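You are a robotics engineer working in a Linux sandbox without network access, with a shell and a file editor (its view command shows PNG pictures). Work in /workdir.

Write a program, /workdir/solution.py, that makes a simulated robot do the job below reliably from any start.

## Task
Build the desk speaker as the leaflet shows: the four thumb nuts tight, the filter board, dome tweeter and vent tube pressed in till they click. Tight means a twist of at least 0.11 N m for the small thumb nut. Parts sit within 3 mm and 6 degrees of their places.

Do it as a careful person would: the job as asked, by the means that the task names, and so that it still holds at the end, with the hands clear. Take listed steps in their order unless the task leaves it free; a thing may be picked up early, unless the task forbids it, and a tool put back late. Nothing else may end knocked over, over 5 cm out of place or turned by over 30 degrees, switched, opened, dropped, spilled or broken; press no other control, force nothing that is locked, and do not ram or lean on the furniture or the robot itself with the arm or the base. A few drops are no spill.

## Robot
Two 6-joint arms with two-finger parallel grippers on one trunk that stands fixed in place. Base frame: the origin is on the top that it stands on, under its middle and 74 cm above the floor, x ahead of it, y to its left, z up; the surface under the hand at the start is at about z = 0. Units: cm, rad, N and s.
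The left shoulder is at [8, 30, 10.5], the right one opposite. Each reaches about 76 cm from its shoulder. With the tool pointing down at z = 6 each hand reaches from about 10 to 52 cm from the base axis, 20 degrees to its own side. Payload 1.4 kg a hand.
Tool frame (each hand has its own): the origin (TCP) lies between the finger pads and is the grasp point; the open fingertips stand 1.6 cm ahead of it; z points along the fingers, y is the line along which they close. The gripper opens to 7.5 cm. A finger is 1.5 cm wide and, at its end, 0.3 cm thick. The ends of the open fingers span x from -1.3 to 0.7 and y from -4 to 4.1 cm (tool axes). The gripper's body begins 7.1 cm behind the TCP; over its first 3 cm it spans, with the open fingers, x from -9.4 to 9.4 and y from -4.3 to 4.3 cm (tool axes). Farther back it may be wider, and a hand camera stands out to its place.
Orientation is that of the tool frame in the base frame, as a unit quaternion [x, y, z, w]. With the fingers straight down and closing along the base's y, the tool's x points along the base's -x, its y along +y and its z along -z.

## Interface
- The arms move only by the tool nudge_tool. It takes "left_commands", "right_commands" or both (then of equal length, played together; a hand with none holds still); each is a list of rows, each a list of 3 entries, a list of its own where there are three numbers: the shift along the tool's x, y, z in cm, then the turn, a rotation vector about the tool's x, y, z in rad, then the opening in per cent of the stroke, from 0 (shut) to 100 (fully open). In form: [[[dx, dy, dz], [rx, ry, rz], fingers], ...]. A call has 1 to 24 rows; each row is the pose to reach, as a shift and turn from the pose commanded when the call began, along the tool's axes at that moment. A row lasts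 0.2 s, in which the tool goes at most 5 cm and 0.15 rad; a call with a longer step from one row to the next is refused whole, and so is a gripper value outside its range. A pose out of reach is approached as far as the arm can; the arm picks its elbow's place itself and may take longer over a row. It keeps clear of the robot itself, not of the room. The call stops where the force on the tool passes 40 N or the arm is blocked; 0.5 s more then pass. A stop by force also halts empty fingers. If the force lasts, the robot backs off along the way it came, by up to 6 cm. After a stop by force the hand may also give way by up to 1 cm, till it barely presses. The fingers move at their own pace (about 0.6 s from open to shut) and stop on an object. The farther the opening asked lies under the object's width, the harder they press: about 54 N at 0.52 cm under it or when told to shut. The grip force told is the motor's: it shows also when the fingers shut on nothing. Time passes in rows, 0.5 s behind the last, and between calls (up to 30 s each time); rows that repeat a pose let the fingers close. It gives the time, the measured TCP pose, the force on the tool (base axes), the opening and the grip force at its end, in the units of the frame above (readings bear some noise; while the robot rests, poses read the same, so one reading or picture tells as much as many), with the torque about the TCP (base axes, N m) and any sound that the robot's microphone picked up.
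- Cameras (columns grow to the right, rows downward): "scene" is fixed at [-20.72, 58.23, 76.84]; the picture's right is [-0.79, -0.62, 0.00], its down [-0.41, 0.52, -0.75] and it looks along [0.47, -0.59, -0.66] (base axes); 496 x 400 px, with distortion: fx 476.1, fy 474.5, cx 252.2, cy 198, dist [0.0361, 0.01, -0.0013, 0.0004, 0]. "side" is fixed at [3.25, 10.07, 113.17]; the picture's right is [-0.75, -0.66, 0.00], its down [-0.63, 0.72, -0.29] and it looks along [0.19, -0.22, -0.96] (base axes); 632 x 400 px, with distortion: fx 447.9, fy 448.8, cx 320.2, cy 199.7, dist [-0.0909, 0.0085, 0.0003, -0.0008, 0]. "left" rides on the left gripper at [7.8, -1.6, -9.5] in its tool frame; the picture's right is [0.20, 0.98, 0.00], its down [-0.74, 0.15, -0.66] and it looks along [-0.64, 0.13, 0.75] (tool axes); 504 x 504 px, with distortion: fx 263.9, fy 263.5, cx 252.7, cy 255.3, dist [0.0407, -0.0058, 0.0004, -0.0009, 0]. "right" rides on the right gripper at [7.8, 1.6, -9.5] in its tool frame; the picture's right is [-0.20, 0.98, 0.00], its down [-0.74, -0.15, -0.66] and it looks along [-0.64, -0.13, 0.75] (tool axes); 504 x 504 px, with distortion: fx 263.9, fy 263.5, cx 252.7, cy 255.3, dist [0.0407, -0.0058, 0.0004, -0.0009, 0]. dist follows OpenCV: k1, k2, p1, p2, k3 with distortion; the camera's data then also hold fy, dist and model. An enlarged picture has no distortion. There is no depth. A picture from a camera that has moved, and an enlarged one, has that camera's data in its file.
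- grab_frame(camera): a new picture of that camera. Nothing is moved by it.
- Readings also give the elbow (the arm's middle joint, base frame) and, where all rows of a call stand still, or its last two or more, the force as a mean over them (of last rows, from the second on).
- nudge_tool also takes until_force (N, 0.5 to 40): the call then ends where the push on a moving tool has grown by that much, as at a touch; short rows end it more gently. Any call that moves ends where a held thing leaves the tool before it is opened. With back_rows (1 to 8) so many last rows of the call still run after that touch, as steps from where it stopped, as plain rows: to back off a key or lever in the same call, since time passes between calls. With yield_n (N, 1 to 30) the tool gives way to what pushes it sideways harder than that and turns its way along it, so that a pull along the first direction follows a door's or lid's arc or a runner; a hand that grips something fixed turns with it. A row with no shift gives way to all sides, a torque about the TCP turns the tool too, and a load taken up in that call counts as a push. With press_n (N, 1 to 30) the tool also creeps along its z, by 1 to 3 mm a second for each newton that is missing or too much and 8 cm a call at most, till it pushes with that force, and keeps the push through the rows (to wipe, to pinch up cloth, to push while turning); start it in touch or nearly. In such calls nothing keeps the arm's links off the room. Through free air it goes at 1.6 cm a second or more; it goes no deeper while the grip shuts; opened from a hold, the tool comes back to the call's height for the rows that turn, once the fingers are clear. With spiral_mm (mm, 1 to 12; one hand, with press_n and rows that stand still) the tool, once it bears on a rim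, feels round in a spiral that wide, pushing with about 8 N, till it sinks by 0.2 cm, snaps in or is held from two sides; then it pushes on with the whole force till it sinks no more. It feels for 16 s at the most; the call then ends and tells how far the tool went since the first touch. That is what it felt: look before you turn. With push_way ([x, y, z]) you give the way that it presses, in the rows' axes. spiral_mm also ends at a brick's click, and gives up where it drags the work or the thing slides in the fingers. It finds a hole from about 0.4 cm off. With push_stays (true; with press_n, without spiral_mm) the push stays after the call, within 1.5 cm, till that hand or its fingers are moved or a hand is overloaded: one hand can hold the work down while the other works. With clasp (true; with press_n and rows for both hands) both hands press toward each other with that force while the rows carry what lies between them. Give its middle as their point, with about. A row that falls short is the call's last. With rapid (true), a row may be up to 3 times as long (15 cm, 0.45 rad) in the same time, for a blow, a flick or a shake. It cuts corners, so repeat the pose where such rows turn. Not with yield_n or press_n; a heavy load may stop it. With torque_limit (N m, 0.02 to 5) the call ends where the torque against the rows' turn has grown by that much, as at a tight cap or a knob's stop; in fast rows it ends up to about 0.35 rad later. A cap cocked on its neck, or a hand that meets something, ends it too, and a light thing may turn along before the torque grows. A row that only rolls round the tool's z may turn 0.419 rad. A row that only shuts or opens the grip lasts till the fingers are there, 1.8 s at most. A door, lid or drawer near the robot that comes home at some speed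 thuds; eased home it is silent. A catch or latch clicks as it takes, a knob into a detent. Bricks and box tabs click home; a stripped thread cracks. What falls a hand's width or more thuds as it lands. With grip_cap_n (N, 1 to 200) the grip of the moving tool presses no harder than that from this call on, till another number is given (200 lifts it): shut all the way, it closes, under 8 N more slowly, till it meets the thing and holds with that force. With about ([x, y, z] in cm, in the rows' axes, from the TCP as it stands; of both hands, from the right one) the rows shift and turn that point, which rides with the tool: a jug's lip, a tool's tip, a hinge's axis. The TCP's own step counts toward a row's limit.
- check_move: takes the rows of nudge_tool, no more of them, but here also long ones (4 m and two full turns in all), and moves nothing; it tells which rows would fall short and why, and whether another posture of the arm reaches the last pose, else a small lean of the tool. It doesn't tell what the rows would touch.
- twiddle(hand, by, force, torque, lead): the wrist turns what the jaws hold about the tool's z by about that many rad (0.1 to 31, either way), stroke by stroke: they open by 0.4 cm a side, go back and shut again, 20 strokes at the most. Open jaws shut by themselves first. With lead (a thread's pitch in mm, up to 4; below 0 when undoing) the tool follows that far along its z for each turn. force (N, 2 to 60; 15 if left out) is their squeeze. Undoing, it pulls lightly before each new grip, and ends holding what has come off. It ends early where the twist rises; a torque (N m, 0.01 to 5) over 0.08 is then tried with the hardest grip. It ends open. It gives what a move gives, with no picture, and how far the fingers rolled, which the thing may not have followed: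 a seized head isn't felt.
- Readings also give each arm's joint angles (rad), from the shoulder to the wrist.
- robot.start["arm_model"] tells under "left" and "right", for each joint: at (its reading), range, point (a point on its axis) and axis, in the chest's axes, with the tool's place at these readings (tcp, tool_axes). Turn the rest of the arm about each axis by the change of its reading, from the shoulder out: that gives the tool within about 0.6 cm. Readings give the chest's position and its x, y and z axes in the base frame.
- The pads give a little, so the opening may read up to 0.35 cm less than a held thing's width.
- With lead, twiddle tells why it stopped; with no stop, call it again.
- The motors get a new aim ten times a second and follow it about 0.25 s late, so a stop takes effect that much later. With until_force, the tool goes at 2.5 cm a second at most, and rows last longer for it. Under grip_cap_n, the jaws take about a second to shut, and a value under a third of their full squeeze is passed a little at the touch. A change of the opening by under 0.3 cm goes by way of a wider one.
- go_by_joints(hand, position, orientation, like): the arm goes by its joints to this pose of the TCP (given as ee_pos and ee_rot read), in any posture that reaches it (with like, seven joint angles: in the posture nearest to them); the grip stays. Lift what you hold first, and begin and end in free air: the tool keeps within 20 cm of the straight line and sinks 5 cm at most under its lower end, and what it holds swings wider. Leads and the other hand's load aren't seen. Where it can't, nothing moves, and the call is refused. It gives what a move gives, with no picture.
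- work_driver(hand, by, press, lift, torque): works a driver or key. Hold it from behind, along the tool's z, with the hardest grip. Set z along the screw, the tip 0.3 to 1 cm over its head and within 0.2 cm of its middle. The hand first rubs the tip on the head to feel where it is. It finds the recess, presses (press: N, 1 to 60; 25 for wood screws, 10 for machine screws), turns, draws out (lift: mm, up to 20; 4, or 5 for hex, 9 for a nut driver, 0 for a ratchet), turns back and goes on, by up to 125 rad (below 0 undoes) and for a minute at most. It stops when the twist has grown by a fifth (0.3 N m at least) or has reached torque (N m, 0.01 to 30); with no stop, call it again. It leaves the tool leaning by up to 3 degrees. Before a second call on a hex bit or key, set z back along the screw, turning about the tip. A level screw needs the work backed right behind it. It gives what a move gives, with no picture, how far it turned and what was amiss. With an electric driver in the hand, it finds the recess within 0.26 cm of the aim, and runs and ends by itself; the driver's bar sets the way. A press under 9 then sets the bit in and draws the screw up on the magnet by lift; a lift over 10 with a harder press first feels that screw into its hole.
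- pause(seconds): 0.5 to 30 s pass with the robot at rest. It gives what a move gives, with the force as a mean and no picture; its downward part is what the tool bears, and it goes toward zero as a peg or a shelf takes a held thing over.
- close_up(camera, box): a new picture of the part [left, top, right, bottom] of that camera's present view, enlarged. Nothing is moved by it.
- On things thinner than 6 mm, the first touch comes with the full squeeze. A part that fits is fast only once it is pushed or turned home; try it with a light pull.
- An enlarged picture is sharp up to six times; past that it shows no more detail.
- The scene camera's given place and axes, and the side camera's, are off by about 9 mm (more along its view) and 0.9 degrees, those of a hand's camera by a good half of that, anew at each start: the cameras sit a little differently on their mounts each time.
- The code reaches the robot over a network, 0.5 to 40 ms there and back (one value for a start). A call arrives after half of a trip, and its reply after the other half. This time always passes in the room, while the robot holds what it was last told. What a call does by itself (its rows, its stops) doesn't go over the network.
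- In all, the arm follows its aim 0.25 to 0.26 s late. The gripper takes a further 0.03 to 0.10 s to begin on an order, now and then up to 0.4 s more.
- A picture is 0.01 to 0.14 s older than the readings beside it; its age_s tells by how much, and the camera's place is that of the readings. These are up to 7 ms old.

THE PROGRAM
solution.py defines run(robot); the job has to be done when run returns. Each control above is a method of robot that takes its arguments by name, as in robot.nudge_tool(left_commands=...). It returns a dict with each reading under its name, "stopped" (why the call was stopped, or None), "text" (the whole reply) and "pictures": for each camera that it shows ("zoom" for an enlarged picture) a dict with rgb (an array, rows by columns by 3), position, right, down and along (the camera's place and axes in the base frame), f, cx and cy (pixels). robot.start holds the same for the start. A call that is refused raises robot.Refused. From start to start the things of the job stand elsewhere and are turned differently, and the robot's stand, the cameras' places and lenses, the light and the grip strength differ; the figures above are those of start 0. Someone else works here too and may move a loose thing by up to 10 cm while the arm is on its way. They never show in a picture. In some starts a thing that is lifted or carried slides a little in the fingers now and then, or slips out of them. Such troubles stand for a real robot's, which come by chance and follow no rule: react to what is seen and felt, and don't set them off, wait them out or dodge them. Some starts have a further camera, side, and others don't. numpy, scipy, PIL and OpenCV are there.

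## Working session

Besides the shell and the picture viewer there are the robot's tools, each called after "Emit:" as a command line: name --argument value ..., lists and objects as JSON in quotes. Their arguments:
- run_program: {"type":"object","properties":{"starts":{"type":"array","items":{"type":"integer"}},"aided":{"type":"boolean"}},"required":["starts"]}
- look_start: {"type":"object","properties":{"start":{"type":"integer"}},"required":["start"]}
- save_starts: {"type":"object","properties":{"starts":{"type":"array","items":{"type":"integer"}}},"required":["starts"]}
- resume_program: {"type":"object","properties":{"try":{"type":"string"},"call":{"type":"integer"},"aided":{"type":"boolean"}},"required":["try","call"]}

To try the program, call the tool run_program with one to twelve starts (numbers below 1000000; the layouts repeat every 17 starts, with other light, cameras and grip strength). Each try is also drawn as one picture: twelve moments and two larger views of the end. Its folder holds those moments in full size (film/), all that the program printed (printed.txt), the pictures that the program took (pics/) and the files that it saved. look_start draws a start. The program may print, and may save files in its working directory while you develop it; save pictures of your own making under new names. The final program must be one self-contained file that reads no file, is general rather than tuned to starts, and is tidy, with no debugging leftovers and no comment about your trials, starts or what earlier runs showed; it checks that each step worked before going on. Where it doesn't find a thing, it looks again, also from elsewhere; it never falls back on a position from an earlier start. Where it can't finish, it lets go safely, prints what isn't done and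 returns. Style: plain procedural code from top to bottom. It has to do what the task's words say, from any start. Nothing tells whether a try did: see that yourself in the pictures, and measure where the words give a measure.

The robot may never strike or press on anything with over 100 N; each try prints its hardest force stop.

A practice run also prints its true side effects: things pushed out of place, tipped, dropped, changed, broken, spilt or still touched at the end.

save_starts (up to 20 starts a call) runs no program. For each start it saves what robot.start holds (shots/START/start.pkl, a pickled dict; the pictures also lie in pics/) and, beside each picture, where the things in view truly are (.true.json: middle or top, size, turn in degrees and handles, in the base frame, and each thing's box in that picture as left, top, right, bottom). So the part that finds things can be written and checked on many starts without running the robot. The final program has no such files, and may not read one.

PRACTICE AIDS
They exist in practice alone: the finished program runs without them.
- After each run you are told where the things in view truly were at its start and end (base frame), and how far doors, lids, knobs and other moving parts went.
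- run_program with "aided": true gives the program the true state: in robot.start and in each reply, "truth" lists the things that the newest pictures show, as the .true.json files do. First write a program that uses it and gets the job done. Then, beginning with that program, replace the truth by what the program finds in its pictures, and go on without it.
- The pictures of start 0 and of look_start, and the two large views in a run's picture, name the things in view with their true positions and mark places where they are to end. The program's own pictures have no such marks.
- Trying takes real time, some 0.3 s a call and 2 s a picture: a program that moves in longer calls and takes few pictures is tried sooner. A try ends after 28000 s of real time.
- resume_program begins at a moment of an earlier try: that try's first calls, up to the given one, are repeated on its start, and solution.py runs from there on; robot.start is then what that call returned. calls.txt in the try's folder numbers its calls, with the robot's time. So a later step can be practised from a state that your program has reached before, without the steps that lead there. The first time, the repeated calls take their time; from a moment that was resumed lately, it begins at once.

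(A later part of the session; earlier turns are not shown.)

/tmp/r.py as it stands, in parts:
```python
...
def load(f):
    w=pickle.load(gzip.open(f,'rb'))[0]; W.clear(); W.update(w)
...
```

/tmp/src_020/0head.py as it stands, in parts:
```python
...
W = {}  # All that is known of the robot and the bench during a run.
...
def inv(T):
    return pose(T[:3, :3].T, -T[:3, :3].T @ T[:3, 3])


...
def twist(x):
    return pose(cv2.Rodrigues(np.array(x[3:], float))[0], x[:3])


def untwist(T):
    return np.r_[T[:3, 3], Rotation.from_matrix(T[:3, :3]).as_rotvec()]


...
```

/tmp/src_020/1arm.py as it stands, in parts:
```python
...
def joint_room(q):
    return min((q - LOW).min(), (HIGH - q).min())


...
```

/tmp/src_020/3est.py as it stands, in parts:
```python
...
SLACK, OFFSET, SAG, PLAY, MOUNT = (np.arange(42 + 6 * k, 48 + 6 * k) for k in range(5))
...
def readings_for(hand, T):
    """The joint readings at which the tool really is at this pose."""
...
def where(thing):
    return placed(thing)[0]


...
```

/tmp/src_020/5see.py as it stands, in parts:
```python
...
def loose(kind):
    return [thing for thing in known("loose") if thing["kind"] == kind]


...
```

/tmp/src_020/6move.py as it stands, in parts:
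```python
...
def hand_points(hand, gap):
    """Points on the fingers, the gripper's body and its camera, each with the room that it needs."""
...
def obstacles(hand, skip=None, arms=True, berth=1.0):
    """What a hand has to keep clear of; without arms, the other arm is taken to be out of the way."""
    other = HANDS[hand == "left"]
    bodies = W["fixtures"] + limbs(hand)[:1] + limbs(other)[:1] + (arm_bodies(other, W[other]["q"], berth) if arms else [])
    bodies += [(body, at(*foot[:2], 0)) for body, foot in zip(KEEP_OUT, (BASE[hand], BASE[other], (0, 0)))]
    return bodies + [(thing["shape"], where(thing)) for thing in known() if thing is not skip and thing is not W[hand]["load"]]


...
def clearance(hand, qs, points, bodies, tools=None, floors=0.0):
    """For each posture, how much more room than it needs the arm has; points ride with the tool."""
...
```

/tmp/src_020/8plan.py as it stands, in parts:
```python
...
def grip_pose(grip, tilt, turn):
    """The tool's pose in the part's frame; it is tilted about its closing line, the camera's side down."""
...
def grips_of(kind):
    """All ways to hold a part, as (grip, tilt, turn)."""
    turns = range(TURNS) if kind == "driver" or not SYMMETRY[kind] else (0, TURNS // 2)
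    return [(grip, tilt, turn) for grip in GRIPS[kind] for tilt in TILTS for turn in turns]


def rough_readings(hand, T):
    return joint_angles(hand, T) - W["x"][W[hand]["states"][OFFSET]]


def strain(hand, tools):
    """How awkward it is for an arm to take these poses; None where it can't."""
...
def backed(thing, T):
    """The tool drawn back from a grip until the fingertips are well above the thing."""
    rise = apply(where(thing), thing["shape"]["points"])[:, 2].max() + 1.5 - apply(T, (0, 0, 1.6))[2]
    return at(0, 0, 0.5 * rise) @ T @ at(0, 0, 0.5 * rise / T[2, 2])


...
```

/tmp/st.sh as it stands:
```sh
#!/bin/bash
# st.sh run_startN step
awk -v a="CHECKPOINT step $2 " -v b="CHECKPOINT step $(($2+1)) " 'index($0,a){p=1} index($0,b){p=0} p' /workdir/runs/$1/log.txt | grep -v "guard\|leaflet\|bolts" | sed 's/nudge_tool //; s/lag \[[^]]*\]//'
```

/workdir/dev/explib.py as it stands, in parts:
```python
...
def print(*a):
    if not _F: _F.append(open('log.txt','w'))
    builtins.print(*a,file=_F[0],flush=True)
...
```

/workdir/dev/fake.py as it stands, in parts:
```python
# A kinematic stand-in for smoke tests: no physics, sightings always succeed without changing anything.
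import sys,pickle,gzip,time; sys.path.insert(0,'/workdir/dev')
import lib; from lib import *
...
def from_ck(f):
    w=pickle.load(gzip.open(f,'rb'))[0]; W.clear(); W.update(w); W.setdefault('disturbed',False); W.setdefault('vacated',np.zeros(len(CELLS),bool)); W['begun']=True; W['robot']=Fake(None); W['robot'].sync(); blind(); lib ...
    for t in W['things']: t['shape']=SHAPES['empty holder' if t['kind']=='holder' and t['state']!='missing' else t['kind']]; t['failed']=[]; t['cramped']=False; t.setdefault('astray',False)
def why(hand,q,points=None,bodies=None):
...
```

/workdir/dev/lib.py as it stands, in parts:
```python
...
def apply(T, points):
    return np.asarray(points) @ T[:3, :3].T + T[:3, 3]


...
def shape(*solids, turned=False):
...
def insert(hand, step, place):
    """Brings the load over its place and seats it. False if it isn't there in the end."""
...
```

```bash
cd /workdir; /tmp/st.sh 020_start183 7 | cut -c1-200 | tail -24; echo; /tmp/st.sh 020_start183 8 | grep -v "fit \|settle\|bolt turn" | cut -c1-200 | tail -52
```

```text
[375] left t=651.6 rows 5  at [39.64 -4.39  4.66]  F [-1.1, 1.3, -2.6] gap 5.95 57.3 
[375] sag [ 0.72  0.25  1.14 -0.01  0.02  0.  ]
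[376] left t=652.6 rows 2  at [39.63 -4.38  6.06]  F [-2.3, 2.8, -4.6] gap 5.97 58.2 
[377] fit left pic126 baffle held share 0.84 col 0.95 blur 3.1 d [-0.03  0.09  0.02] [ 0.   0.3 -0.1]
[377] fit left pic126 baffle held share 0.84 col 0.95 blur 9.7 d [-0.03  0.09  0.01] [ 0.   0.3 -0.1]
[377] travel left [0.28 0.1  1.75 1.3  1.85 1.54] 54
[378] left t=657.9 rows 21  at [34.6  20.8  11.98]  F [-5.3, 1.9, -4.4] gap 5.97 57.2 
[378] sag [ 0.32 -0.03 -0.48  0.02  0.01 -0.  ]
[379] fit left pic127 cabinet loose share 0.59 col 0.99 blur 2.3 d [-0.07 -0.   -0.  ] [ 0.1 -0.  -0.2]
[380] fit left pic128 baffle held share 0.73 col 0.95 blur 1.0 d [-0.01  0.01 -0.01] [-0.1 -0.  -0. ]
[381] left t=660.5 rows 9  at [34.88 21.29 10.69]  F [-0.3, 0.4, -2.7] gap 5.97 57.1 
[382] fit left pic129 cabinet loose share 0.59 col 0.97 blur 0.7 d [-0.02  0.07  0.  ] [ 0.  -0.1  0.2]
[382] fit left pic129 baffle held share 0.74 col 0.88 blur 1.0 d [-0.01 -0.   -0.  ] [-0. -0. -0.]
[383] left t=663.1 rows 9  at [34.67 21.26 10.67]  F [0.1, -0.4, -2.7] gap 5.97 57.3 
[383] settle [ 0.01 -0.03 -0.04] [ 0.03 -0.12  0.1 ]
[384] left t=664.6 rows 5  at [34.69 21.29  9.62]  F [0.4, -0.4, -1.3] gap 5.97 57.4 
[384] ENTER baffle 0 [ 0.02  0.06 -0.72] [-0.15 -0.24  0.15]
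[385] left t=666.1 rows 5 {'until_force': 10} at [34.63 21.21  9.15]  F [0.5, 0.1, -1.0] gap 5.94 57.0 stopped in row 5 (left hand): the force on the tool changed by
[385] PUSH baffle [-0.03 -0.02  0.01] [-0.2  -0.42 -0.03]
[386] left t=667.3 rows 2  at [34.67 21.21  9.15]  F [0.1, 0.3, 0.5] gap 6.94 0.1 
[387] left t=668.4 rows 3  at [34.77 21.28 11.33]  F [0.1, 0.6, -1.1] gap 6.94 0.1 
[388] fit left pic130 cabinet loose share 0.45 col 0.88 blur 1.0 d [ 0.04  0.04 -0.  ] [ 0.2 -0.   0.1]
[388] fit left pic130 baffle loose share 0.64 col 0.97 blur 4.3 d [-0.02  0.02  0.03] [-0.2  0.1  0.1]
[388] PLACED baffle True [-0.01  0.02  0.03] [-0.23  0.11  0.07] False 

[395] left t=680.1 rows 2  at [55.48 14.22  5.73]  F [-2.1, 1.7, 0.2] gap 2.21 57.6 
[396] left t=681.7 rows 5  at [54.87 14.49  8.24]  F [-7.8, 2.5, -7.8] gap 2.21 58.0 
[396] sag [ 1.21  0.19  1.15 -0.01  0.05  0.  ]
[397] left t=682.6 rows 2  at [54.84 14.5   9.57]  F [-4.9, 0.4, -6.0] gap 2.21 57.9 
[398] travel left [ 0.2  -0.37  2.01  1.12  1.45 -0.3 ] 61
[399] left t=686.6 rows 15  at [27.22 24.02 15.13]  F [-0.9, 0.2, -5.5] gap 2.21 58.2 
[399] sag [ 0.76 -0.19  0.42 -0.   -0.   -0.  ]
[402] left t=689.4 rows 9  at [27.86 23.9  15.63]  F [-0.6, -1.2, -4.9] gap 2.21 58.1 
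[403] left t=692.1 rows 11  at [27.84 23.82 12.25]  F [0.2, 0.0, -4.1] gap 2.21 58.5 
[405] left t=695.5 rows 9  at [27.72 23.93 11.99]  F [-0.9, 0.2, -5.1] gap 2.21 58.3 
[406] left t=697.8 rows 9  at [27.85 23.86 12.05]  F [-3.4, -1.0, -6.8] gap 2.21 58.7 
[407] left t=700.1 rows 9  at [27.71 23.87 11.97]  F [-0.7, -0.9, -5.3] gap 2.21 58.2 
[408] left t=701.7 rows 5  at [27.79 23.89 11.5 ]  F [1.3, -1.1, 1.3] gap 2.21 58.3 
[408] ENTER driver 0 [ 0.06  0.01 -0.2 ] [-0.11 -0.36  0.39]
[409] left t=702.8 rows 3  at [27.85 23.9  12.25]  F [-0.7, -0.3, -5.5] gap 2.21 58.0 
[410] left t=705.2 rows 9  at [27.8  23.85 12.36]  F [-1.1, 0.5, -4.7] gap 2.21 58.6 
[412] left t=708.4 rows 9  at [27.76 23.91 11.96]  F [-0.6, -1.2, -4.5] gap 2.21 58.2 
[413] left t=710.0 rows 5  at [27.77 23.85 11.63]  F [0.4, 0.0, 2.8] gap 2.21 58.4 
[413] ENTER driver 1 [ 0.03 -0.05 -0.07] [-0.24 -0.45  0.12]
[414] left t=711.1 rows 3  at [27.8  23.86 12.25]  F [-1.6, 0.3, -6.0] gap 2.21 58.1 
[415] left t=713.5 rows 9  at [27.77 23.85 12.34]  F [0.3, 0.0, -4.5] gap 2.21 58.5 
[418] left t=716.4 rows 9  at [27.61 23.96 11.96]  F [-1.2, 0.5, -5.1] gap 2.21 58.0 
[419] left t=718.7 rows 9  at [27.65 23.95 11.99]  F [-0.4, 0.1, -4.1] gap 2.21 58.2 
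[420] left t=720.2 rows 5  at [27.62 23.9  11.65]  F [2.7, 1.9, 2.3] gap 2.21 58.1 
[420] ENTER driver 2 [-0.11  0.02 -0.05] [-0.09 -0.52 -0.02]
[421] left t=721.4 rows 3  at [27.64 23.92 12.2 ]  F [-0.4, 0.8, -8.5] gap 2.21 57.7 
[422] left t=723.7 rows 9  at [27.79 23.92 12.29]  F [-0.2, -0.2, -4.7] gap 2.21 57.8 
[424] left t=726.4 rows 9  at [27.92 23.79 12.03]  F [-0.5, 0.1, -4.8] gap 2.21 58.2 
[425] left t=728.0 rows 5  at [27.99 23.79 11.62]  F [1.3, -0.7, 3.4] gap 2.21 58.4 
[425] ENTER driver 3 [ 0.27 -0.11 -0.08] [-0.03 -0.67  0.21]
[426] left t=729.1 rows 3  at [28.08 23.83 12.24]  F [-1.7, -0.9, -5.9] gap 2.21 58.5 
[427] left t=731.5 rows 9  at [27.77 23.85 12.31]  F [0.5, -0.5, -3.8] gap 2.21 57.6 
[429] left t=734.1 rows 9  at [27.76 24.12 11.95]  F [0.7, -0.6, -4.2] gap 2.21 58.1 
[430] left t=735.7 rows 5  at [27.78 24.05 11.65]  F [0.5, -0.1, 0.8] gap 2.21 58.3 
[430] ENTER driver 4 [ 0.04  0.14 -0.05] [-0.1  -0.39 -0.14]
[431] left t=736.8 rows 3  at [27.79 24.12 12.2 ]  F [-0.1, -0.2, -5.2] gap 2.21 58.4 
[432] left t=739.2 rows 9  at [27.81 23.91 12.35]  F [0.2, -1.1, -4.0] gap 2.21 58.2 
[435] left t=742.1 rows 9  at [27.71 23.69 11.98]  F [0.7, -0.1, -3.7] gap 2.21 58.0 
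[436] left t=744.5 rows 9  at [27.75 23.71 11.95]  F [2.0, 1.9, -1.6] gap 2.21 57.7 
[437] left t=746.0 rows 5  at [27.81 23.82 11.5 ]  F [-0.5, 0.0, 0.3] gap 2.21 58.1 
[437] ENTER driver 5 [ 0.07 -0.06 -0.19] [ 0.07 -0.42  0.12]
[438] left t=747.1 rows 3  at [27.8  23.9  12.28]  F [-1.9, -0.7, -6.0] gap 2.21 58.1 
[439] left t=749.5 rows 9  at [27.86 23.92 12.34]  F [-1.0, -0.6, -5.4] gap 2.21 58.4 
[441] left t=752.2 rows 9  at [27.59 23.87 11.97]  F [1.7, -0.1, -2.9] gap 2.21 58.5 
[442] left t=754.5 rows 9  at [27.64 23.79 12.04]  F [-0.5, 0.3, -5.3] gap 2.21 57.7 
[443] left t=756.1 rows 5  at [27.76 23.79 11.12]  F [-0.3, -0.1, -2.5] gap 2.21 58.1 
[443] ENTER driver 6 [ 0.03 -0.06 -0.57] [ 0.13 -0.43 -0.05]
[444] left t=757.6 rows 5 {'until_force': 8} at [27.75 23.81 10.23]  F [0.3, 0.6, -0.8] gap 2.21 57.8 stopped in row 5 (left hand): the force on the tool changed by
[444] PUSH driver [-0.02 -0.04 -0.07] [ 0.2  -0.07 -0.1 ]
[445] left t=758.8 rows 2  at [27.75 23.82 10.23]  F [0.6, -0.1, 0.1] gap 2.99 0.1 
[446] left t=760.3 rows 5  at [27.85 23.84 15.57]  F [-1.0, -0.3, -2.6] gap 2.99 0.0 
[447] PLACED driver True [-0.01 -0.   -0.03] [ 0.21  0.31 -0.  ] False 
```

```bash
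cd /workdir; cat /tmp/pic.py; grep -n "fit .* baffle fitted" runs/020_start183/log.txt | awk '{print $1,$3,$4}' | tr '\n' ';' | cut -c1-1500
```

```text
# pic.py out cols run:pic ... : montage of the program's pictures by DEV pic number
import sys,glob,cv2,numpy as np
ims=[]
for a in sys.argv[2:]:
    r,n=a.split(':'); fs=sorted(f for f in glob.glob(f'/workdir/runs/{r}/pics/*.png') if not f.split('/')[-1].startswith('000_'))
    im=cv2.imread(fs[int(n)-1]); s=500/max(im.shape[:2]); im=cv2.resize(im,None,fx=s,fy=s,interpolation=cv2.INTER_AREA); c=np.zeros((500,500,3),np.uint8); c[:im.shape[0],:im.shape[1]]=im
    cv2.putText(c,a[4:],(3,18),0,.6,(0,255,255),2); ims.append(c)
k=int(sys.argv[1]); ims+=[ims[0]*0]*(-len(ims)%k)
cv2.imwrite('/tmp/a.png',np.vstack([np.hstack(ims[i:i+k]) for i in range(0,len(ims),k)]))
927:[389] scene pic131;930:[390] side pic132;955:[400] left pic135;962:[404] left pic137;978:[411] left pic138;990:[416] left pic139;992:[417] left pic140;1005:[423] left pic141;1016:[428] left pic142;1027:[433] left pic143;1029:[434] left pic144;1042:[440] left pic145;1057:[447] left pic146;1062:[448] scene pic147;1065:[449] side pic148;1082:[459] left pic152;1089:[462] left pic154;1100:[468] left pic155;1109:[470] left pic156;1115:[473] left pic158;1120:[475] left pic159;1150:[490] left pic160;1157:[491] scene pic161;1160:[492] side pic162;1179:[503] left pic166;1185:[506] left pic168;1196:[512] left pic169;1205:[514] left pic170;1211:[517] left pic172;1216:[519] left pic173;1243:[533] left pic174;1250:[534] scene pic175;1253:[535] side pic176;1270:[545] left pic180;1276:[548] left pic182;1291:[555] left pic183;1299:[557] left pic184;1304:[560] left pic186;1309:[562] left pic187;1339:[577] left pic188;1345:[578] scene pic189;1348:[579] side pic190;1405:[615] left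 pic198;1411:[618] left pic200;1424:[624] left pic201;1432:[626] left pic202;1438:[629] left pic204;1445:[631] left pic205;1475:[646] left pic206;1482:[647] scene pic207;1485:[648] side pic208;1506:[659] left pic211;1511:[662] left pic213;1522:[668] left pic214;1528:[669] scene pic215;1531:[670] side pic216;1574:[695] left pic222;1579:[698] left pic224;1595:[706] left pic225;1611:[715] left pic226;
```

```bash
cd /workdir; python3 /tmp/pic.py 3 020_start183:78 020_start183:127 020_start183:130 020_start183:135 020_start183:152 020_start183:211
```

```text
(no output)
```

View /tmp/a.png

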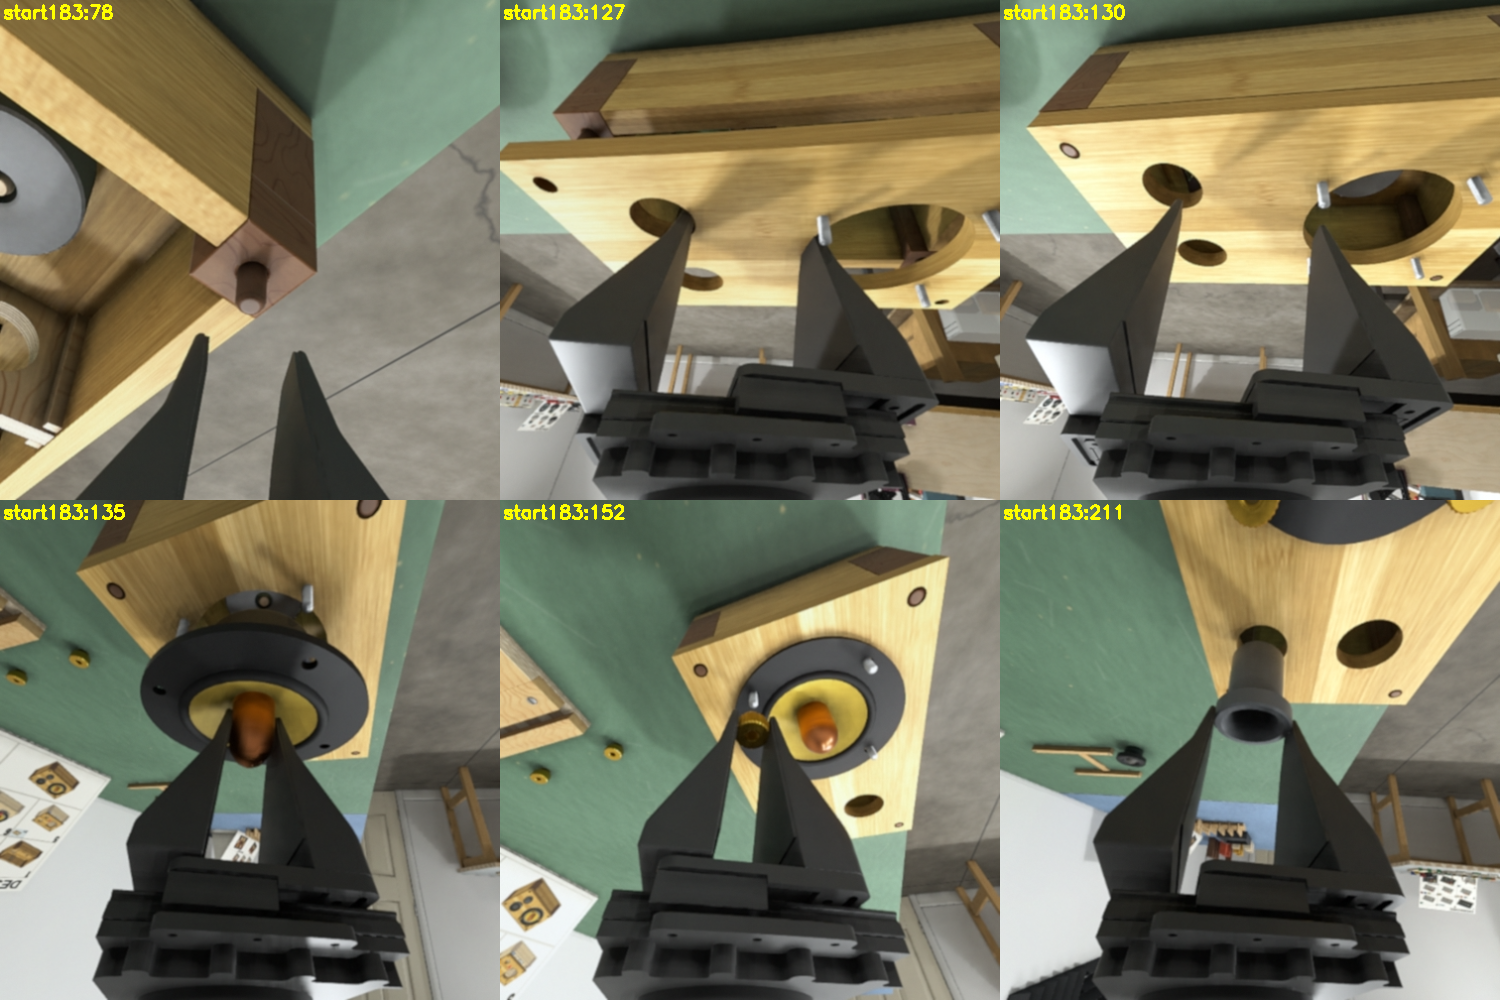

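```bash
cd /workdir; python3 /tmp/pic.py 3 020_start183:166 020_start183:170 020_start183:180 020_start183:184 020_start183:198 020_start183:202; grep -n "SWING\|TIGHTENED\|PRESS\|MOVED" runs/020_start183/log.txt | cut -c1-120
```

```text
403:[102] MOVED cabinet [-1.7  -0.02 -0.02 -0.    0.   -0.  ]
513:[159] PRESS brace 12 0.22507292037581017 False
1106:[468] SWING left 0.0 4.319689898685966
1155:[490] TIGHTENED 2 -0.0069641654865866265 
1202:[512] SWING left 0.0 4.319689898685966
1248:[533] TIGHTENED 2 -0.0042241899434620755 
1296:[555] SWING left -0.13962634015954636 4.319689898685965
1343:[577] TIGHTENED 2 -0.09334398717224124 
1429:[624] SWING left 0.0 4.1887902047863905
1480:[646] TIGHTENED 2 -0.05819081462861275 
1607:[711] PRESS tweeter 18 0.09231851151259995 True
```

View /tmp/a.png

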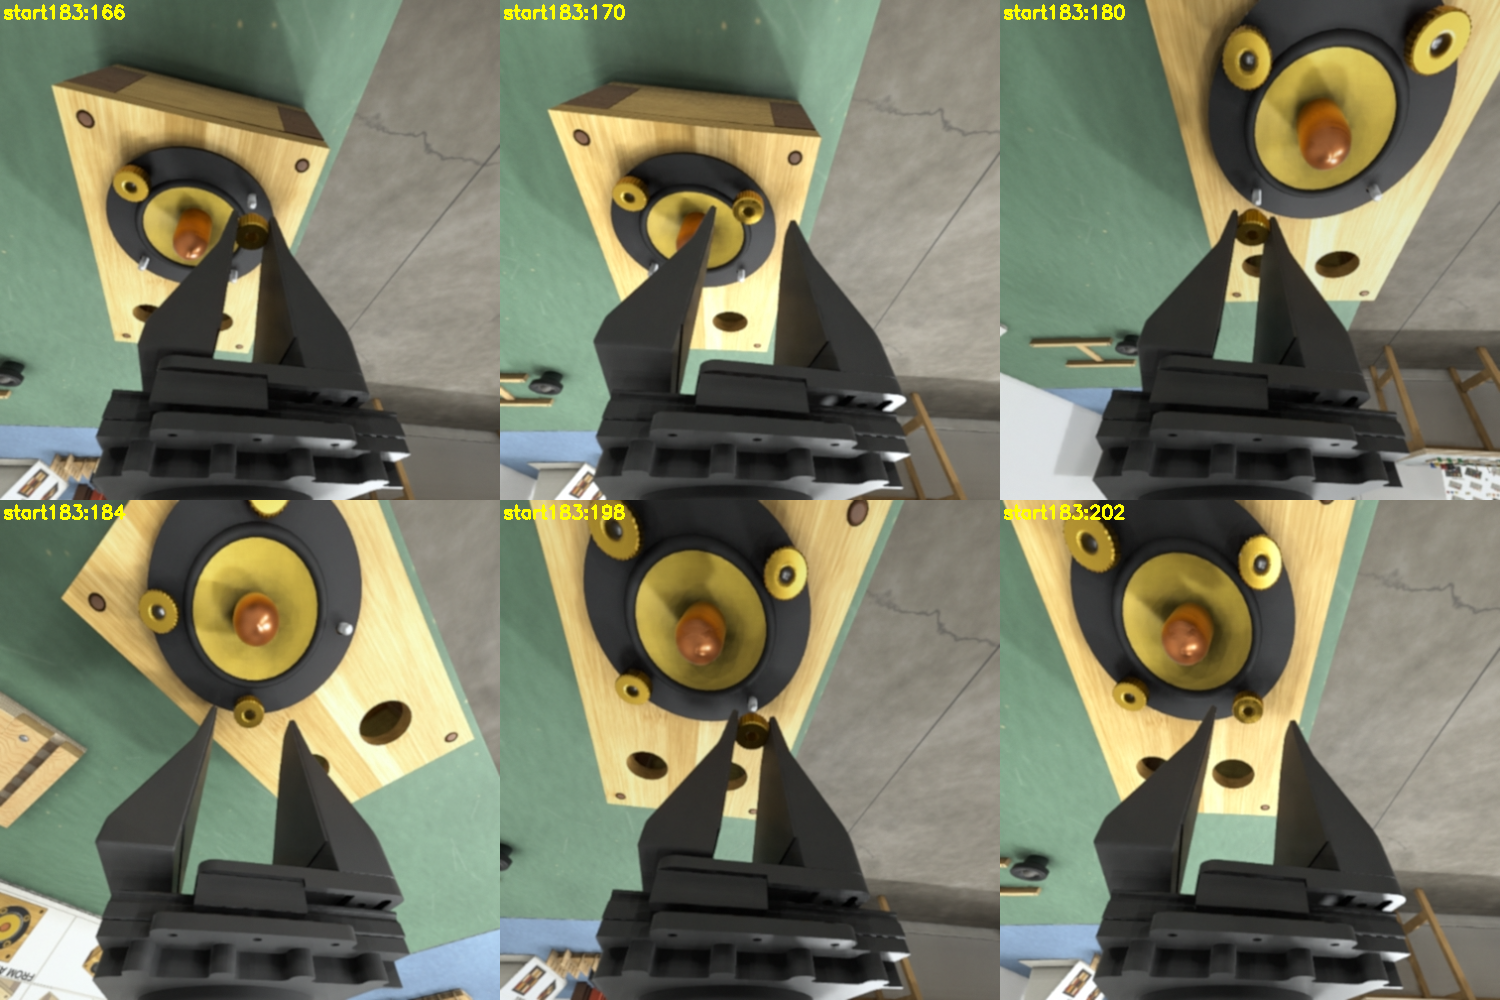

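```bash
cd /workdir; python3 - <<'P'
import sys,glob,cv2,numpy as np,pickle,gzip
sys.path.insert(0,'/workdir/dev')
import lib; from lib import *
fs=sorted(f for f in glob.glob('/workdir/runs/020_start183/pics/*.png') if not f.split('/')[-1].startswith('000_'))
F=pickle.load(open('/workdir/runs/020_start183/fits.pkl','rb')); calls=pickle.load(open('/workdir/runs/020_start183/calls.pkl','rb'))
metas=[p for n,a,r in calls for p in r['pictures'].values()]
out=[];done=set()
for f in F:
    if f['kind']=='baffle' and f['state']=='fitted' and f['pic']>=188 and f['pic'] not in done:
        done.add(f['pic']); m=metas[f['pic']-1]; p=apply(f['fitted'],(-10.3,5.8,1.2)); u=p[:2]/p[2]*m['f']+(m['cx'],m['cy']); im=cv2.imread(fs[f['pic']-1])
        if p[2]>0 and 0<u[0]<im.shape[1] and 0<u[1]<im.shape[0]:
            h=int(max(10,2.2*m['f']/p[2])); c=cv2.resize(cv2.getRectSubPix(im,(2*h,2*h),tuple(map(float,u))),(200,200),interpolation=cv2.INTER_CUBIC)
            cv2.putText(c,f"{f['pic']} {f['camera']} n{f['n']}",(2,14),0,.5,(0,255,255),1); out.append(c)
out+=[out[0]*0]*(-len(out)%6)
cv2.imwrite('/tmp/a.png',np.vstack([np.hstack(out[i:i+6]) for i in range(0,len(out),6)])); print(len(out))
P
/tmp/st.sh 020_start183 12 | grep -v "fit \|settle" | cut -c1-170 | tail -34; /tmp/st.sh 020_start183 14 | grep -v "fit \|settle" | cut -c1-170 | tail -32 | head -18
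```

```text
12
[624] SWING left 0.0 4.1887902047863905
[624] travel left [ 0.1   0.11  1.69  1.37  1.58 -0.06] 7
[625] left t=1179.0 rows 4  at [31.66 27.08 13.56]  F [2.9, 0.2, 0.7] gap 3.81 0.1 
[626] bolt turn 6.38598906342574
[628] left t=1181.7 rows 9  at [31.57 26.95 12.78]  F [-0.5, -0.1, -0.6] gap 3.81 0.0 
[629] bolt turn -3.461501679605334
[630] left t=1184.6 rows 10  at [31.66 26.88 10.99]  F [-1.3, 0.6, -0.2] gap 3.81 0.0 
[632] left t=1190.3 rows 17 {'rapid': True, 'grip_cap_n': 22} at [31.63 26.89 10.95]  F [1.2, 0.4, 0.5] gap 1.71 17.4 
[632] STROKE 4.19 22 [-0.12, -0.09, -0.01] [-0.01  0.03  1.62]
[633] left t=1196.9 rows 22 {'rapid': True, 'grip_cap_n': 22} at [31.68 26.95 11.01]  F [0.4, 0.0, 0.6] gap 1.67 17.6 
[633] STROKE 4.19 22 [-0.11, -0.09, 0.04] [0.07 0.04 1.57]
[634] left t=1203.6 rows 22 {'rapid': True, 'grip_cap_n': 22} at [31.64 26.92 10.96]  F [-1.8, -1.5, 1.2] gap 1.7 17.2 
[634] STROKE 4.19 22 [-0.03, -0.11, 0.1] [0.02 0.02 1.61]
[635] left t=1210.1 rows 22 {'rapid': True, 'grip_cap_n': 22} at [31.69 26.96 10.91]  F [-1.5, -0.4, 0.7] gap 1.7 17.4 
[635] STROKE 4.19 22 [-0.11, -0.14, 0.05] [0.07 0.03 1.66]
[636] left t=1216.7 rows 22 {'rapid': True, 'grip_cap_n': 22} at [31.66 26.97 10.95]  F [1.7, -0.1, 1.4] gap 1.7 17.6 
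[636] STROKE 4.19 22 [-0.11, -0.1, 0.03] [0.06 0.01 1.62]
[637] left t=1223.3 rows 22 {'rapid': True, 'grip_cap_n': 22} at [31.66 26.94 11.  ]  F [-0.1, 0.0, 1.3] gap 1.7 17.9 
[637] STROKE 4.19 22 [-0.1, -0.14, 0.07] [0.05 0.03 1.58]
[638] left t=1230.6 rows 22 {'rapid': True, 'grip_cap_n': 22} at [31.68 26.97 11.01]  F [1.8, -1.3, 0.9] gap 1.7 17.2 
[638] STROKE 4.19 22 [-0.11, -0.09, 0.02] [0.08 0.03 1.56]
[639] left t=1237.3 rows 22 {'rapid': True, 'grip_cap_n': 22} at [31.68 26.91 10.98]  F [3.6, -0.1, 1.9] gap 1.7 17.3 
[639] STROKE 4.19 22 [0.0, 0.09, 0.06] [0.04 0.06 1.59]
[640] left t=1244.3 rows 22 {'rapid': True, 'grip_cap_n': 22} at [31.67 26.96 10.99]  F [3.1, -1.4, 2.5] gap 1.7 17.6 
[640] STROKE 4.19 22 [-0.02, 0.07, 0.09] [0.07 0.03 1.58]
[641] left t=1250.6 rows 16 {'rapid': True, 'grip_cap_n': 22} at [31.71 26.97 10.98]  F [-3.8, 1.3, 0.5] gap 1.69 16.4 
[641] STROKE 1.30 22 [-0.05, -0.07, 0.08] [-0.12 -0.04  1.6 ]
[642] left t=1253.5 rows 6 {'rapid': True, 'grip_cap_n': 42} at [31.7  26.94 11.07]  F [1.2, -0.6, 2.4] gap 1.69 37.6 
[642] STROKE 0.60 42 [0.01, -0.01, 0.32] [-0.09  0.06  1.5 ]
[643] left t=1256.3 rows 6 {'rapid': True, 'grip_cap_n': 46} at [31.76 26.86 11.01]  F [5.0, -0.7, 1.1] gap 1.65 41.0 
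[643] STROKE 0.60 46 [0.06, 0.05, 0.45] [-0.17  0.01  1.56]
[644] left t=1257.4 rows 2 {'grip_cap_n': 200} at [31.8  26.98 11.02]  F [0.9, 0.6, 0.9] gap 3.78 0.1 
[645] left t=1258.6 rows 3  at [31.8  27.   13.22]  F [0.5, -0.5, -1.3] gap 3.78 0.1 
[646] TIGHTENED 2 -0.05819081462861275 
[705] left t=1364.8 rows 3  at [38.98 26.56 12.65]  F [2.6, -0.4, 0.0] gap 5.98 0.1 
[706] PLACED tweeter True [ 0.02 -0.    0.1 ] [ 0.21  0.21 -0.  ] False 
[707] left t=1366.1 rows 2  at [38.96 26.5  12.62]  F [-0.2, -0.2, -0.5] gap 4.18 0.0 
[708] left t=1368.7 rows 10  at [38.8  26.59 11.55]  F [-0.3, 1.2, -0.4] gap 4.18 0.0 
[709] left t=1371.0 rows 9  at [38.38 26.45 11.57]  F [-0.8, 0.1, 0.1] gap 4.18 0.0 
[710] left t=1373.1 rows 8 {'until_force': 18} at [39.54 26.14 10.91]  F [-4.1, 0.7, 9.4] gap 4.19 0.6  heard: snap
[711] left t=1374.3 rows 3  at [39.54 26.13 10.92]  F [-4.5, 1.7, 6.4] gap 4.19 0.7 
[711] PRESS tweeter 18 0.09231851151259995 True
[712] left t=1376.0 rows 6  at [38.47 26.52 12.16]  F [-1.2, 0.6, -1.8] gap 4.18 0.1 
[713] left t=1377.2 rows 2  at [38.5  26.52 12.25]  F [-1.8, 0.1, -0.1] gap 5.96 0.0 
[714] left t=1377.9 rows 1  at [38.51 26.5  13.19]  F [-0.7, 0.2, -1.4] gap 5.96 0.0 
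[715] PLACED tweeter True [ 0.   -0.03 -0.01] [ 0.32  0.23 -0.  ] True 
[715] travel left [-0.71 -0.17  1.5   1.23  1.57 -0.02] 36
[716] left t=1381.3 rows 12  at [28.8  48.67 25.77]  F [0.9, 0.0, 1.3] gap 5.96 0.0 
[716] end cabinet loose [32.76 23.52 -0.03] 
[716] end baffle fitted [32.72 23.57  7.18] 
[716] end holder loose [24.39 -5.8   0.04] 
[716] end driver fitted [28.11 23.65  4.75] 
```

View /tmp/a.png

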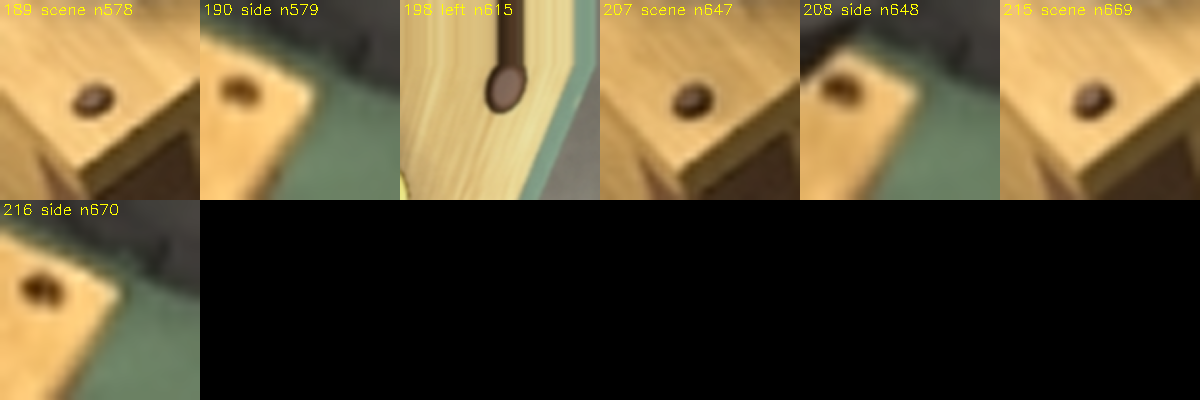

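```bash
cd /workdir; for s in 166 149 183 200; do echo == $s; awk '/CHECKPOINT step 12 /{p=1} /CHECKPOINT step 13 /{p=0} p' runs/020_start$s/log.txt | grep -E "guard|PLAN" | cut -c1-230 | head -7; done; cat > /tmp/t12.py <<'P'
import sys; sys.path.insert(0,'/workdir/dev')
from fake import *
for f in sys.argv[1:]:
    from_ck(f); nut=loose('nut')[0]; start=where(nut); hand='right'; print(f,start[:3,3],W['x'][W[hand]['states'][OFFSET]])
    bodies=obstacles(hand,nut,arms=False)+[(nut['shape'],start)]; out=[]
    for way in grips_of('nut'):
        G=grip_pose(*way)
        if (start@G)[2,2]>-0.3: continue
        low,high=start@G,backed(nut,start@G)
        st=strain(hand,[low,high])
        if st is None: continue
        tools=[low @ twist(untwist(inv(low) @ high) * share) for share in (0, 0.25, 0.6, 1)]
        qs=[rough_readings(hand,T) for T in tools]; pts=hand_points(hand,2.62); pts[:,3]=np.where(pts[:,2]>-7,.5*pts[:,3],-.2)
        cl=clearance(hand,qs,pts,bodies,tools); cl0=clearance(hand,qs,pts,[],tools)
        out.append((cl.min().round(2),cl0.min().round(2),round(np.degrees(way[1])),way[2],round(min(joint_room(readings_for(hand,T)) for T in tools),3),why(hand,readings_for(hand,tools[cl.argmin()]),pts,bodies)))
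    for o in sorted(out,key=lambda o:-o[0])[:8]: print(o)
P
python3 /tmp/t12.py runs/020_start166/ck12.pkl runs/020_start149/ck12.pkl | cut -c1-220
```

```text
== 166
[609] PLAN nut None 
[610] guard right [ -1.25 -25.36   2.08] [ 0.1  -0.39 -0.91] 9.0 cm and 0.855 rad; no clear posture reaches the last pose from here; it does with the tool turned by [0.07, -0.227, 0.105] rad about the base axes)
[611] guard right [ -1.16 -25.35   2.08] [-0.   -0.41 -0.91] 19.1 cm and 0.768 rad; no clear posture reaches the last pose from here; it does with the tool turned by [0.0, -0.244, 0.105] rad about the base axes)
[611] PLAN nut None cramped
[616] PLAN nut None 
[617] guard right [ -1.25 -25.37   2.09] [ 0.1  -0.39 -0.91] 8.9 cm and 0.855 rad; no clear posture reaches the last pose from here; it does with the tool turned by [0.07, -0.227, 0.105] rad about the base axes)
[618] guard right [ -1.16 -25.35   2.09] [-0.   -0.41 -0.91] 19.2 cm and 0.768 rad; no clear posture reaches the last pose from here; it does with the tool turned by [0.0, -0.244, 0.105] rad about the base axes)
== 149
[556] PLAN nut None 
[557] guard right [ -1.26 -25.43   2.07] [ 0.11 -0.39 -0.91] 9.2 cm and 0.855 rad; no clear posture reaches the last pose from here; it does with the tool turned by [0.07, -0.227, 0.105] rad about the base axes)
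[558] guard right [ -1.17 -25.42   2.07] [ 0.   -0.41 -0.91] 19.2 cm and 0.768 rad; no clear posture reaches the last pose from here; it does with the tool turned by [0.0, -0.244, 0.105] rad about the base axes)
[559] guard right [ -1.32 -25.22   2.02] [ 0.14 -0.51 -0.85]  would fall short: row 1 (row 1: the arm would meet the robot's body; short by 19.8 cm and 0.89 rad; another posture of the arm reaches the last pose)
[560] guard right [ -1.32 -25.22   2.02] [ 0.14 -0.51 -0.85]  would fall short: row 1 (row 1: the arm would meet the robot's body; short by 19.8 cm and 0.89 rad; another posture of the arm reaches the last pose)
[561] guard right [ -1.26 -25.43   2.07] [ 0.11 -0.39 -0.91] 9.2 cm and 0.855 rad; no clear posture reaches the last pose from here; it does with the tool turned by [0.07, -0.227, 0.105] rad about the base axes)
[562] guard right [ -1.17 -25.42   2.07] [ 0.   -0.41 -0.91] 19.2 cm and 0.768 rad; no clear posture reaches the last pose from here; it does with the tool turned by [0.0, -0.244, 0.105] rad about the base axes)
== 183
[579] PLAN nut None 
[580] guard right [ -1.77 -25.78   2.09] [ 0.11 -0.39 -0.91] would fall short: row 1 (row 1: the arm would meet the robot's body; short by 19.4 cm and 0.873 rad; another posture of the arm reaches the last pose)
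[581] guard right [ -1.67 -25.77   2.09] [-0.   -0.41 -0.91] 19.3 cm and 0.768 rad; no clear posture reaches the last pose from here; it does with the tool turned by [0.0, -0.244, 0.105] rad about the base axes)
[582] guard right [ -1.77 -25.78   2.09] [ 0.11 -0.39 -0.91] would fall short: row 1 (row 1: the arm would meet the robot's body; short by 19.4 cm and 0.873 rad; another posture of the arm reaches the last pose)
[583] guard right [ -1.77 -25.78   2.09] [ 0.11 -0.39 -0.91] would fall short: row 1 (row 1: the arm would meet the robot's body; short by 19.4 cm and 0.873 rad; another posture of the arm reaches the last pose)
[583] PLAN nut ('right', 0, -24, 7, False, 1.66) cramped
[603] PLAN nut ('left', 0, 0, 17, True, 0.6) 
== 200
[553] PLAN nut None 
[554] guard right [ -1.44 -25.58   2.09] [ 0.11 -0.39 -0.91] would fall short: row 1 (row 1: the arm would meet the robot's body; short by 19.3 cm and 0.855 rad; another posture of the arm reaches the last pose)
[555] guard right [ -1.34 -25.57   2.09] [-0.   -0.41 -0.91] 19.3 cm and 0.768 rad; no clear posture reaches the last pose from here; it does with the tool turned by [0.0, -0.244, 0.105] rad about the base axes)
[556] guard right [ -1.44 -25.58   2.09] [ 0.11 -0.39 -0.91] would fall short: row 1 (row 1: the arm would meet the robot's body; short by 19.3 cm and 0.855 rad; another posture of the arm reaches the last pose)
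[557] guard right [ -1.44 -25.58   2.09] [ 0.11 -0.39 -0.91] would fall short: row 1 (row 1: the arm would meet the robot's body; short by 19.3 cm and 0.855 rad; another posture of the arm reaches the last pose)
[557] PLAN nut ('right', 0, -24, 7, False, 1.69) cramped
[576] PLAN nut ('left', 0, 0, 16, True, 0.62) 
runs/020_start166/ck12.pkl [ -1.16 -25.73   0.01] [ 0.02 -0.   -0.01  0.01  0.04  0.01]
(np.float64(0.22), np.float64(0.22), -24, 6, np.float64(0.32), [(0.9, 'tool', 'dowel', array([  0., -26.,   3.])), (1.3, 'tool', 'nut', array([  0., -25.,   3.]))])
(np.float64(0.06), np.float64(0.06), -24, 7, np.float64(0.315), [(0.3, 'tool', 'nut', array([ -2., -26.,   0.])), (0.4, 'tool', 'floor', array([  0., -25.,   0.]))])
(np.float64(-0.01), np.float64(-0.01), -32, 7, np.float64(0.281), [(0.6, 'tool', 'nut', array([ -0., -25.,   2.])), (1.1, 'tool', 'dowel', array([  1., -26.,   2.]))])
(np.float64(-0.02), np.float64(-0.02), -32, 5, np.float64(0.307), [(0.8, 'tool', 'dowel', array([  2., -24.,   7.])), (1.3, 'tool', 'nut', array([ -2., -25.,   3.]))])
(np.float64(-0.58), np.float64(0.4), -32, 6, np.float64(0.295), [(-0.3, 'arm', 0, array([-3., -8., 21.])), (1.1, 'tool', 'dowel', array([  0., -26.,   3.]))])
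(np.float64(-0.61), np.float64(0.02), -39, 7, np.float64(0.243), [(-0.5, 'arm', 0, array([-8., -6., 19.])), (1.4, 'tool', 'nut', array([ -3., -25.,   3.]))])
(np.float64(-0.62), np.float64(-0.62), -16, 6, np.float64(0.335), [(0.2, 'tool', 'dowel', array([  3., -25.,   7.])), (0.4, 'tool', 'nut', array([ -2., -26.,   0.]))])
(np.float64(-0.64), np.float64(-0.64), -39, 4, np.float64(0.306), [(0.0, 'tool', 'dowel', array([  3., -25.,   7.])), (0.6, 'tool', 'nut', array([ -2., -25.,   2.]))])
runs/020_start149/ck12.pkl [ -1.16 -25.79  -0.  ] [ 0.02 -0.    0.    0.    0.04  0.01]
(np.float64(0.23), np.float64(0.23), -24, 6, np.float64(0.323), [(0.9, 'tool', 'dowel', array([  0., -26.,   3.])), (1.3, 'tool', 'nut', array([  0., -25.,   3.]))])
(np.float64(0.04), np.float64(0.04), -24, 7, np.float64(0.317), [(0.3, 'tool', 'nut', array([ -2., -26.,   0.])), (0.4, 'tool', 'floor', array([  0., -25.,   0.]))])
(np.float64(0.02), np.float64(0.02), -32, 7, np.float64(0.283), [(0.6, 'tool', 'nut', array([ -0., -25.,   2.])), (1.1, 'tool', 'dowel', array([  1., -26.,   2.]))])
(np.float64(-0.06), np.float64(-0.06), -32, 5, np.float64(0.31), [(0.8, 'tool', 'dowel', array([  2., -24.,   7.])), (1.3, 'tool', 'nut', array([ -2., -25.,   3.]))])
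(np.float64(-0.57), np.float64(0.38), -32, 6, np.float64(0.298), [(-0.2, 'arm', 0, array([-3., -8., 21.])), (1.0, 'tool', 'dowel', array([  0., -26.,   3.]))])
(np.float64(-0.58), np.float64(0.05), -39, 7, np.float64(0.246), [(-0.3, 'arm', 0, array([-8., -6., 19.])), (1.4, 'tool', 'nut', array([ -3., -25.,   3.]))])
(np.float64(-0.59), np.float64(-0.59), -39, 4, np.float64(0.308), [(-0.0, 'tool', 'dowel', array([  3., -25.,   7.])), (0.6, 'tool', 'nut', array([ -2., -25.,   2.]))])
(np.float64(-0.64), np.float64(-0.64), -32, 8, np.float64(0.271), [(1.3, 'tool', 'nut', array([ -3., -26.,   3.])), (1.7, 'tool', 'dowel', array([  0., -25.,   3.]))])
```

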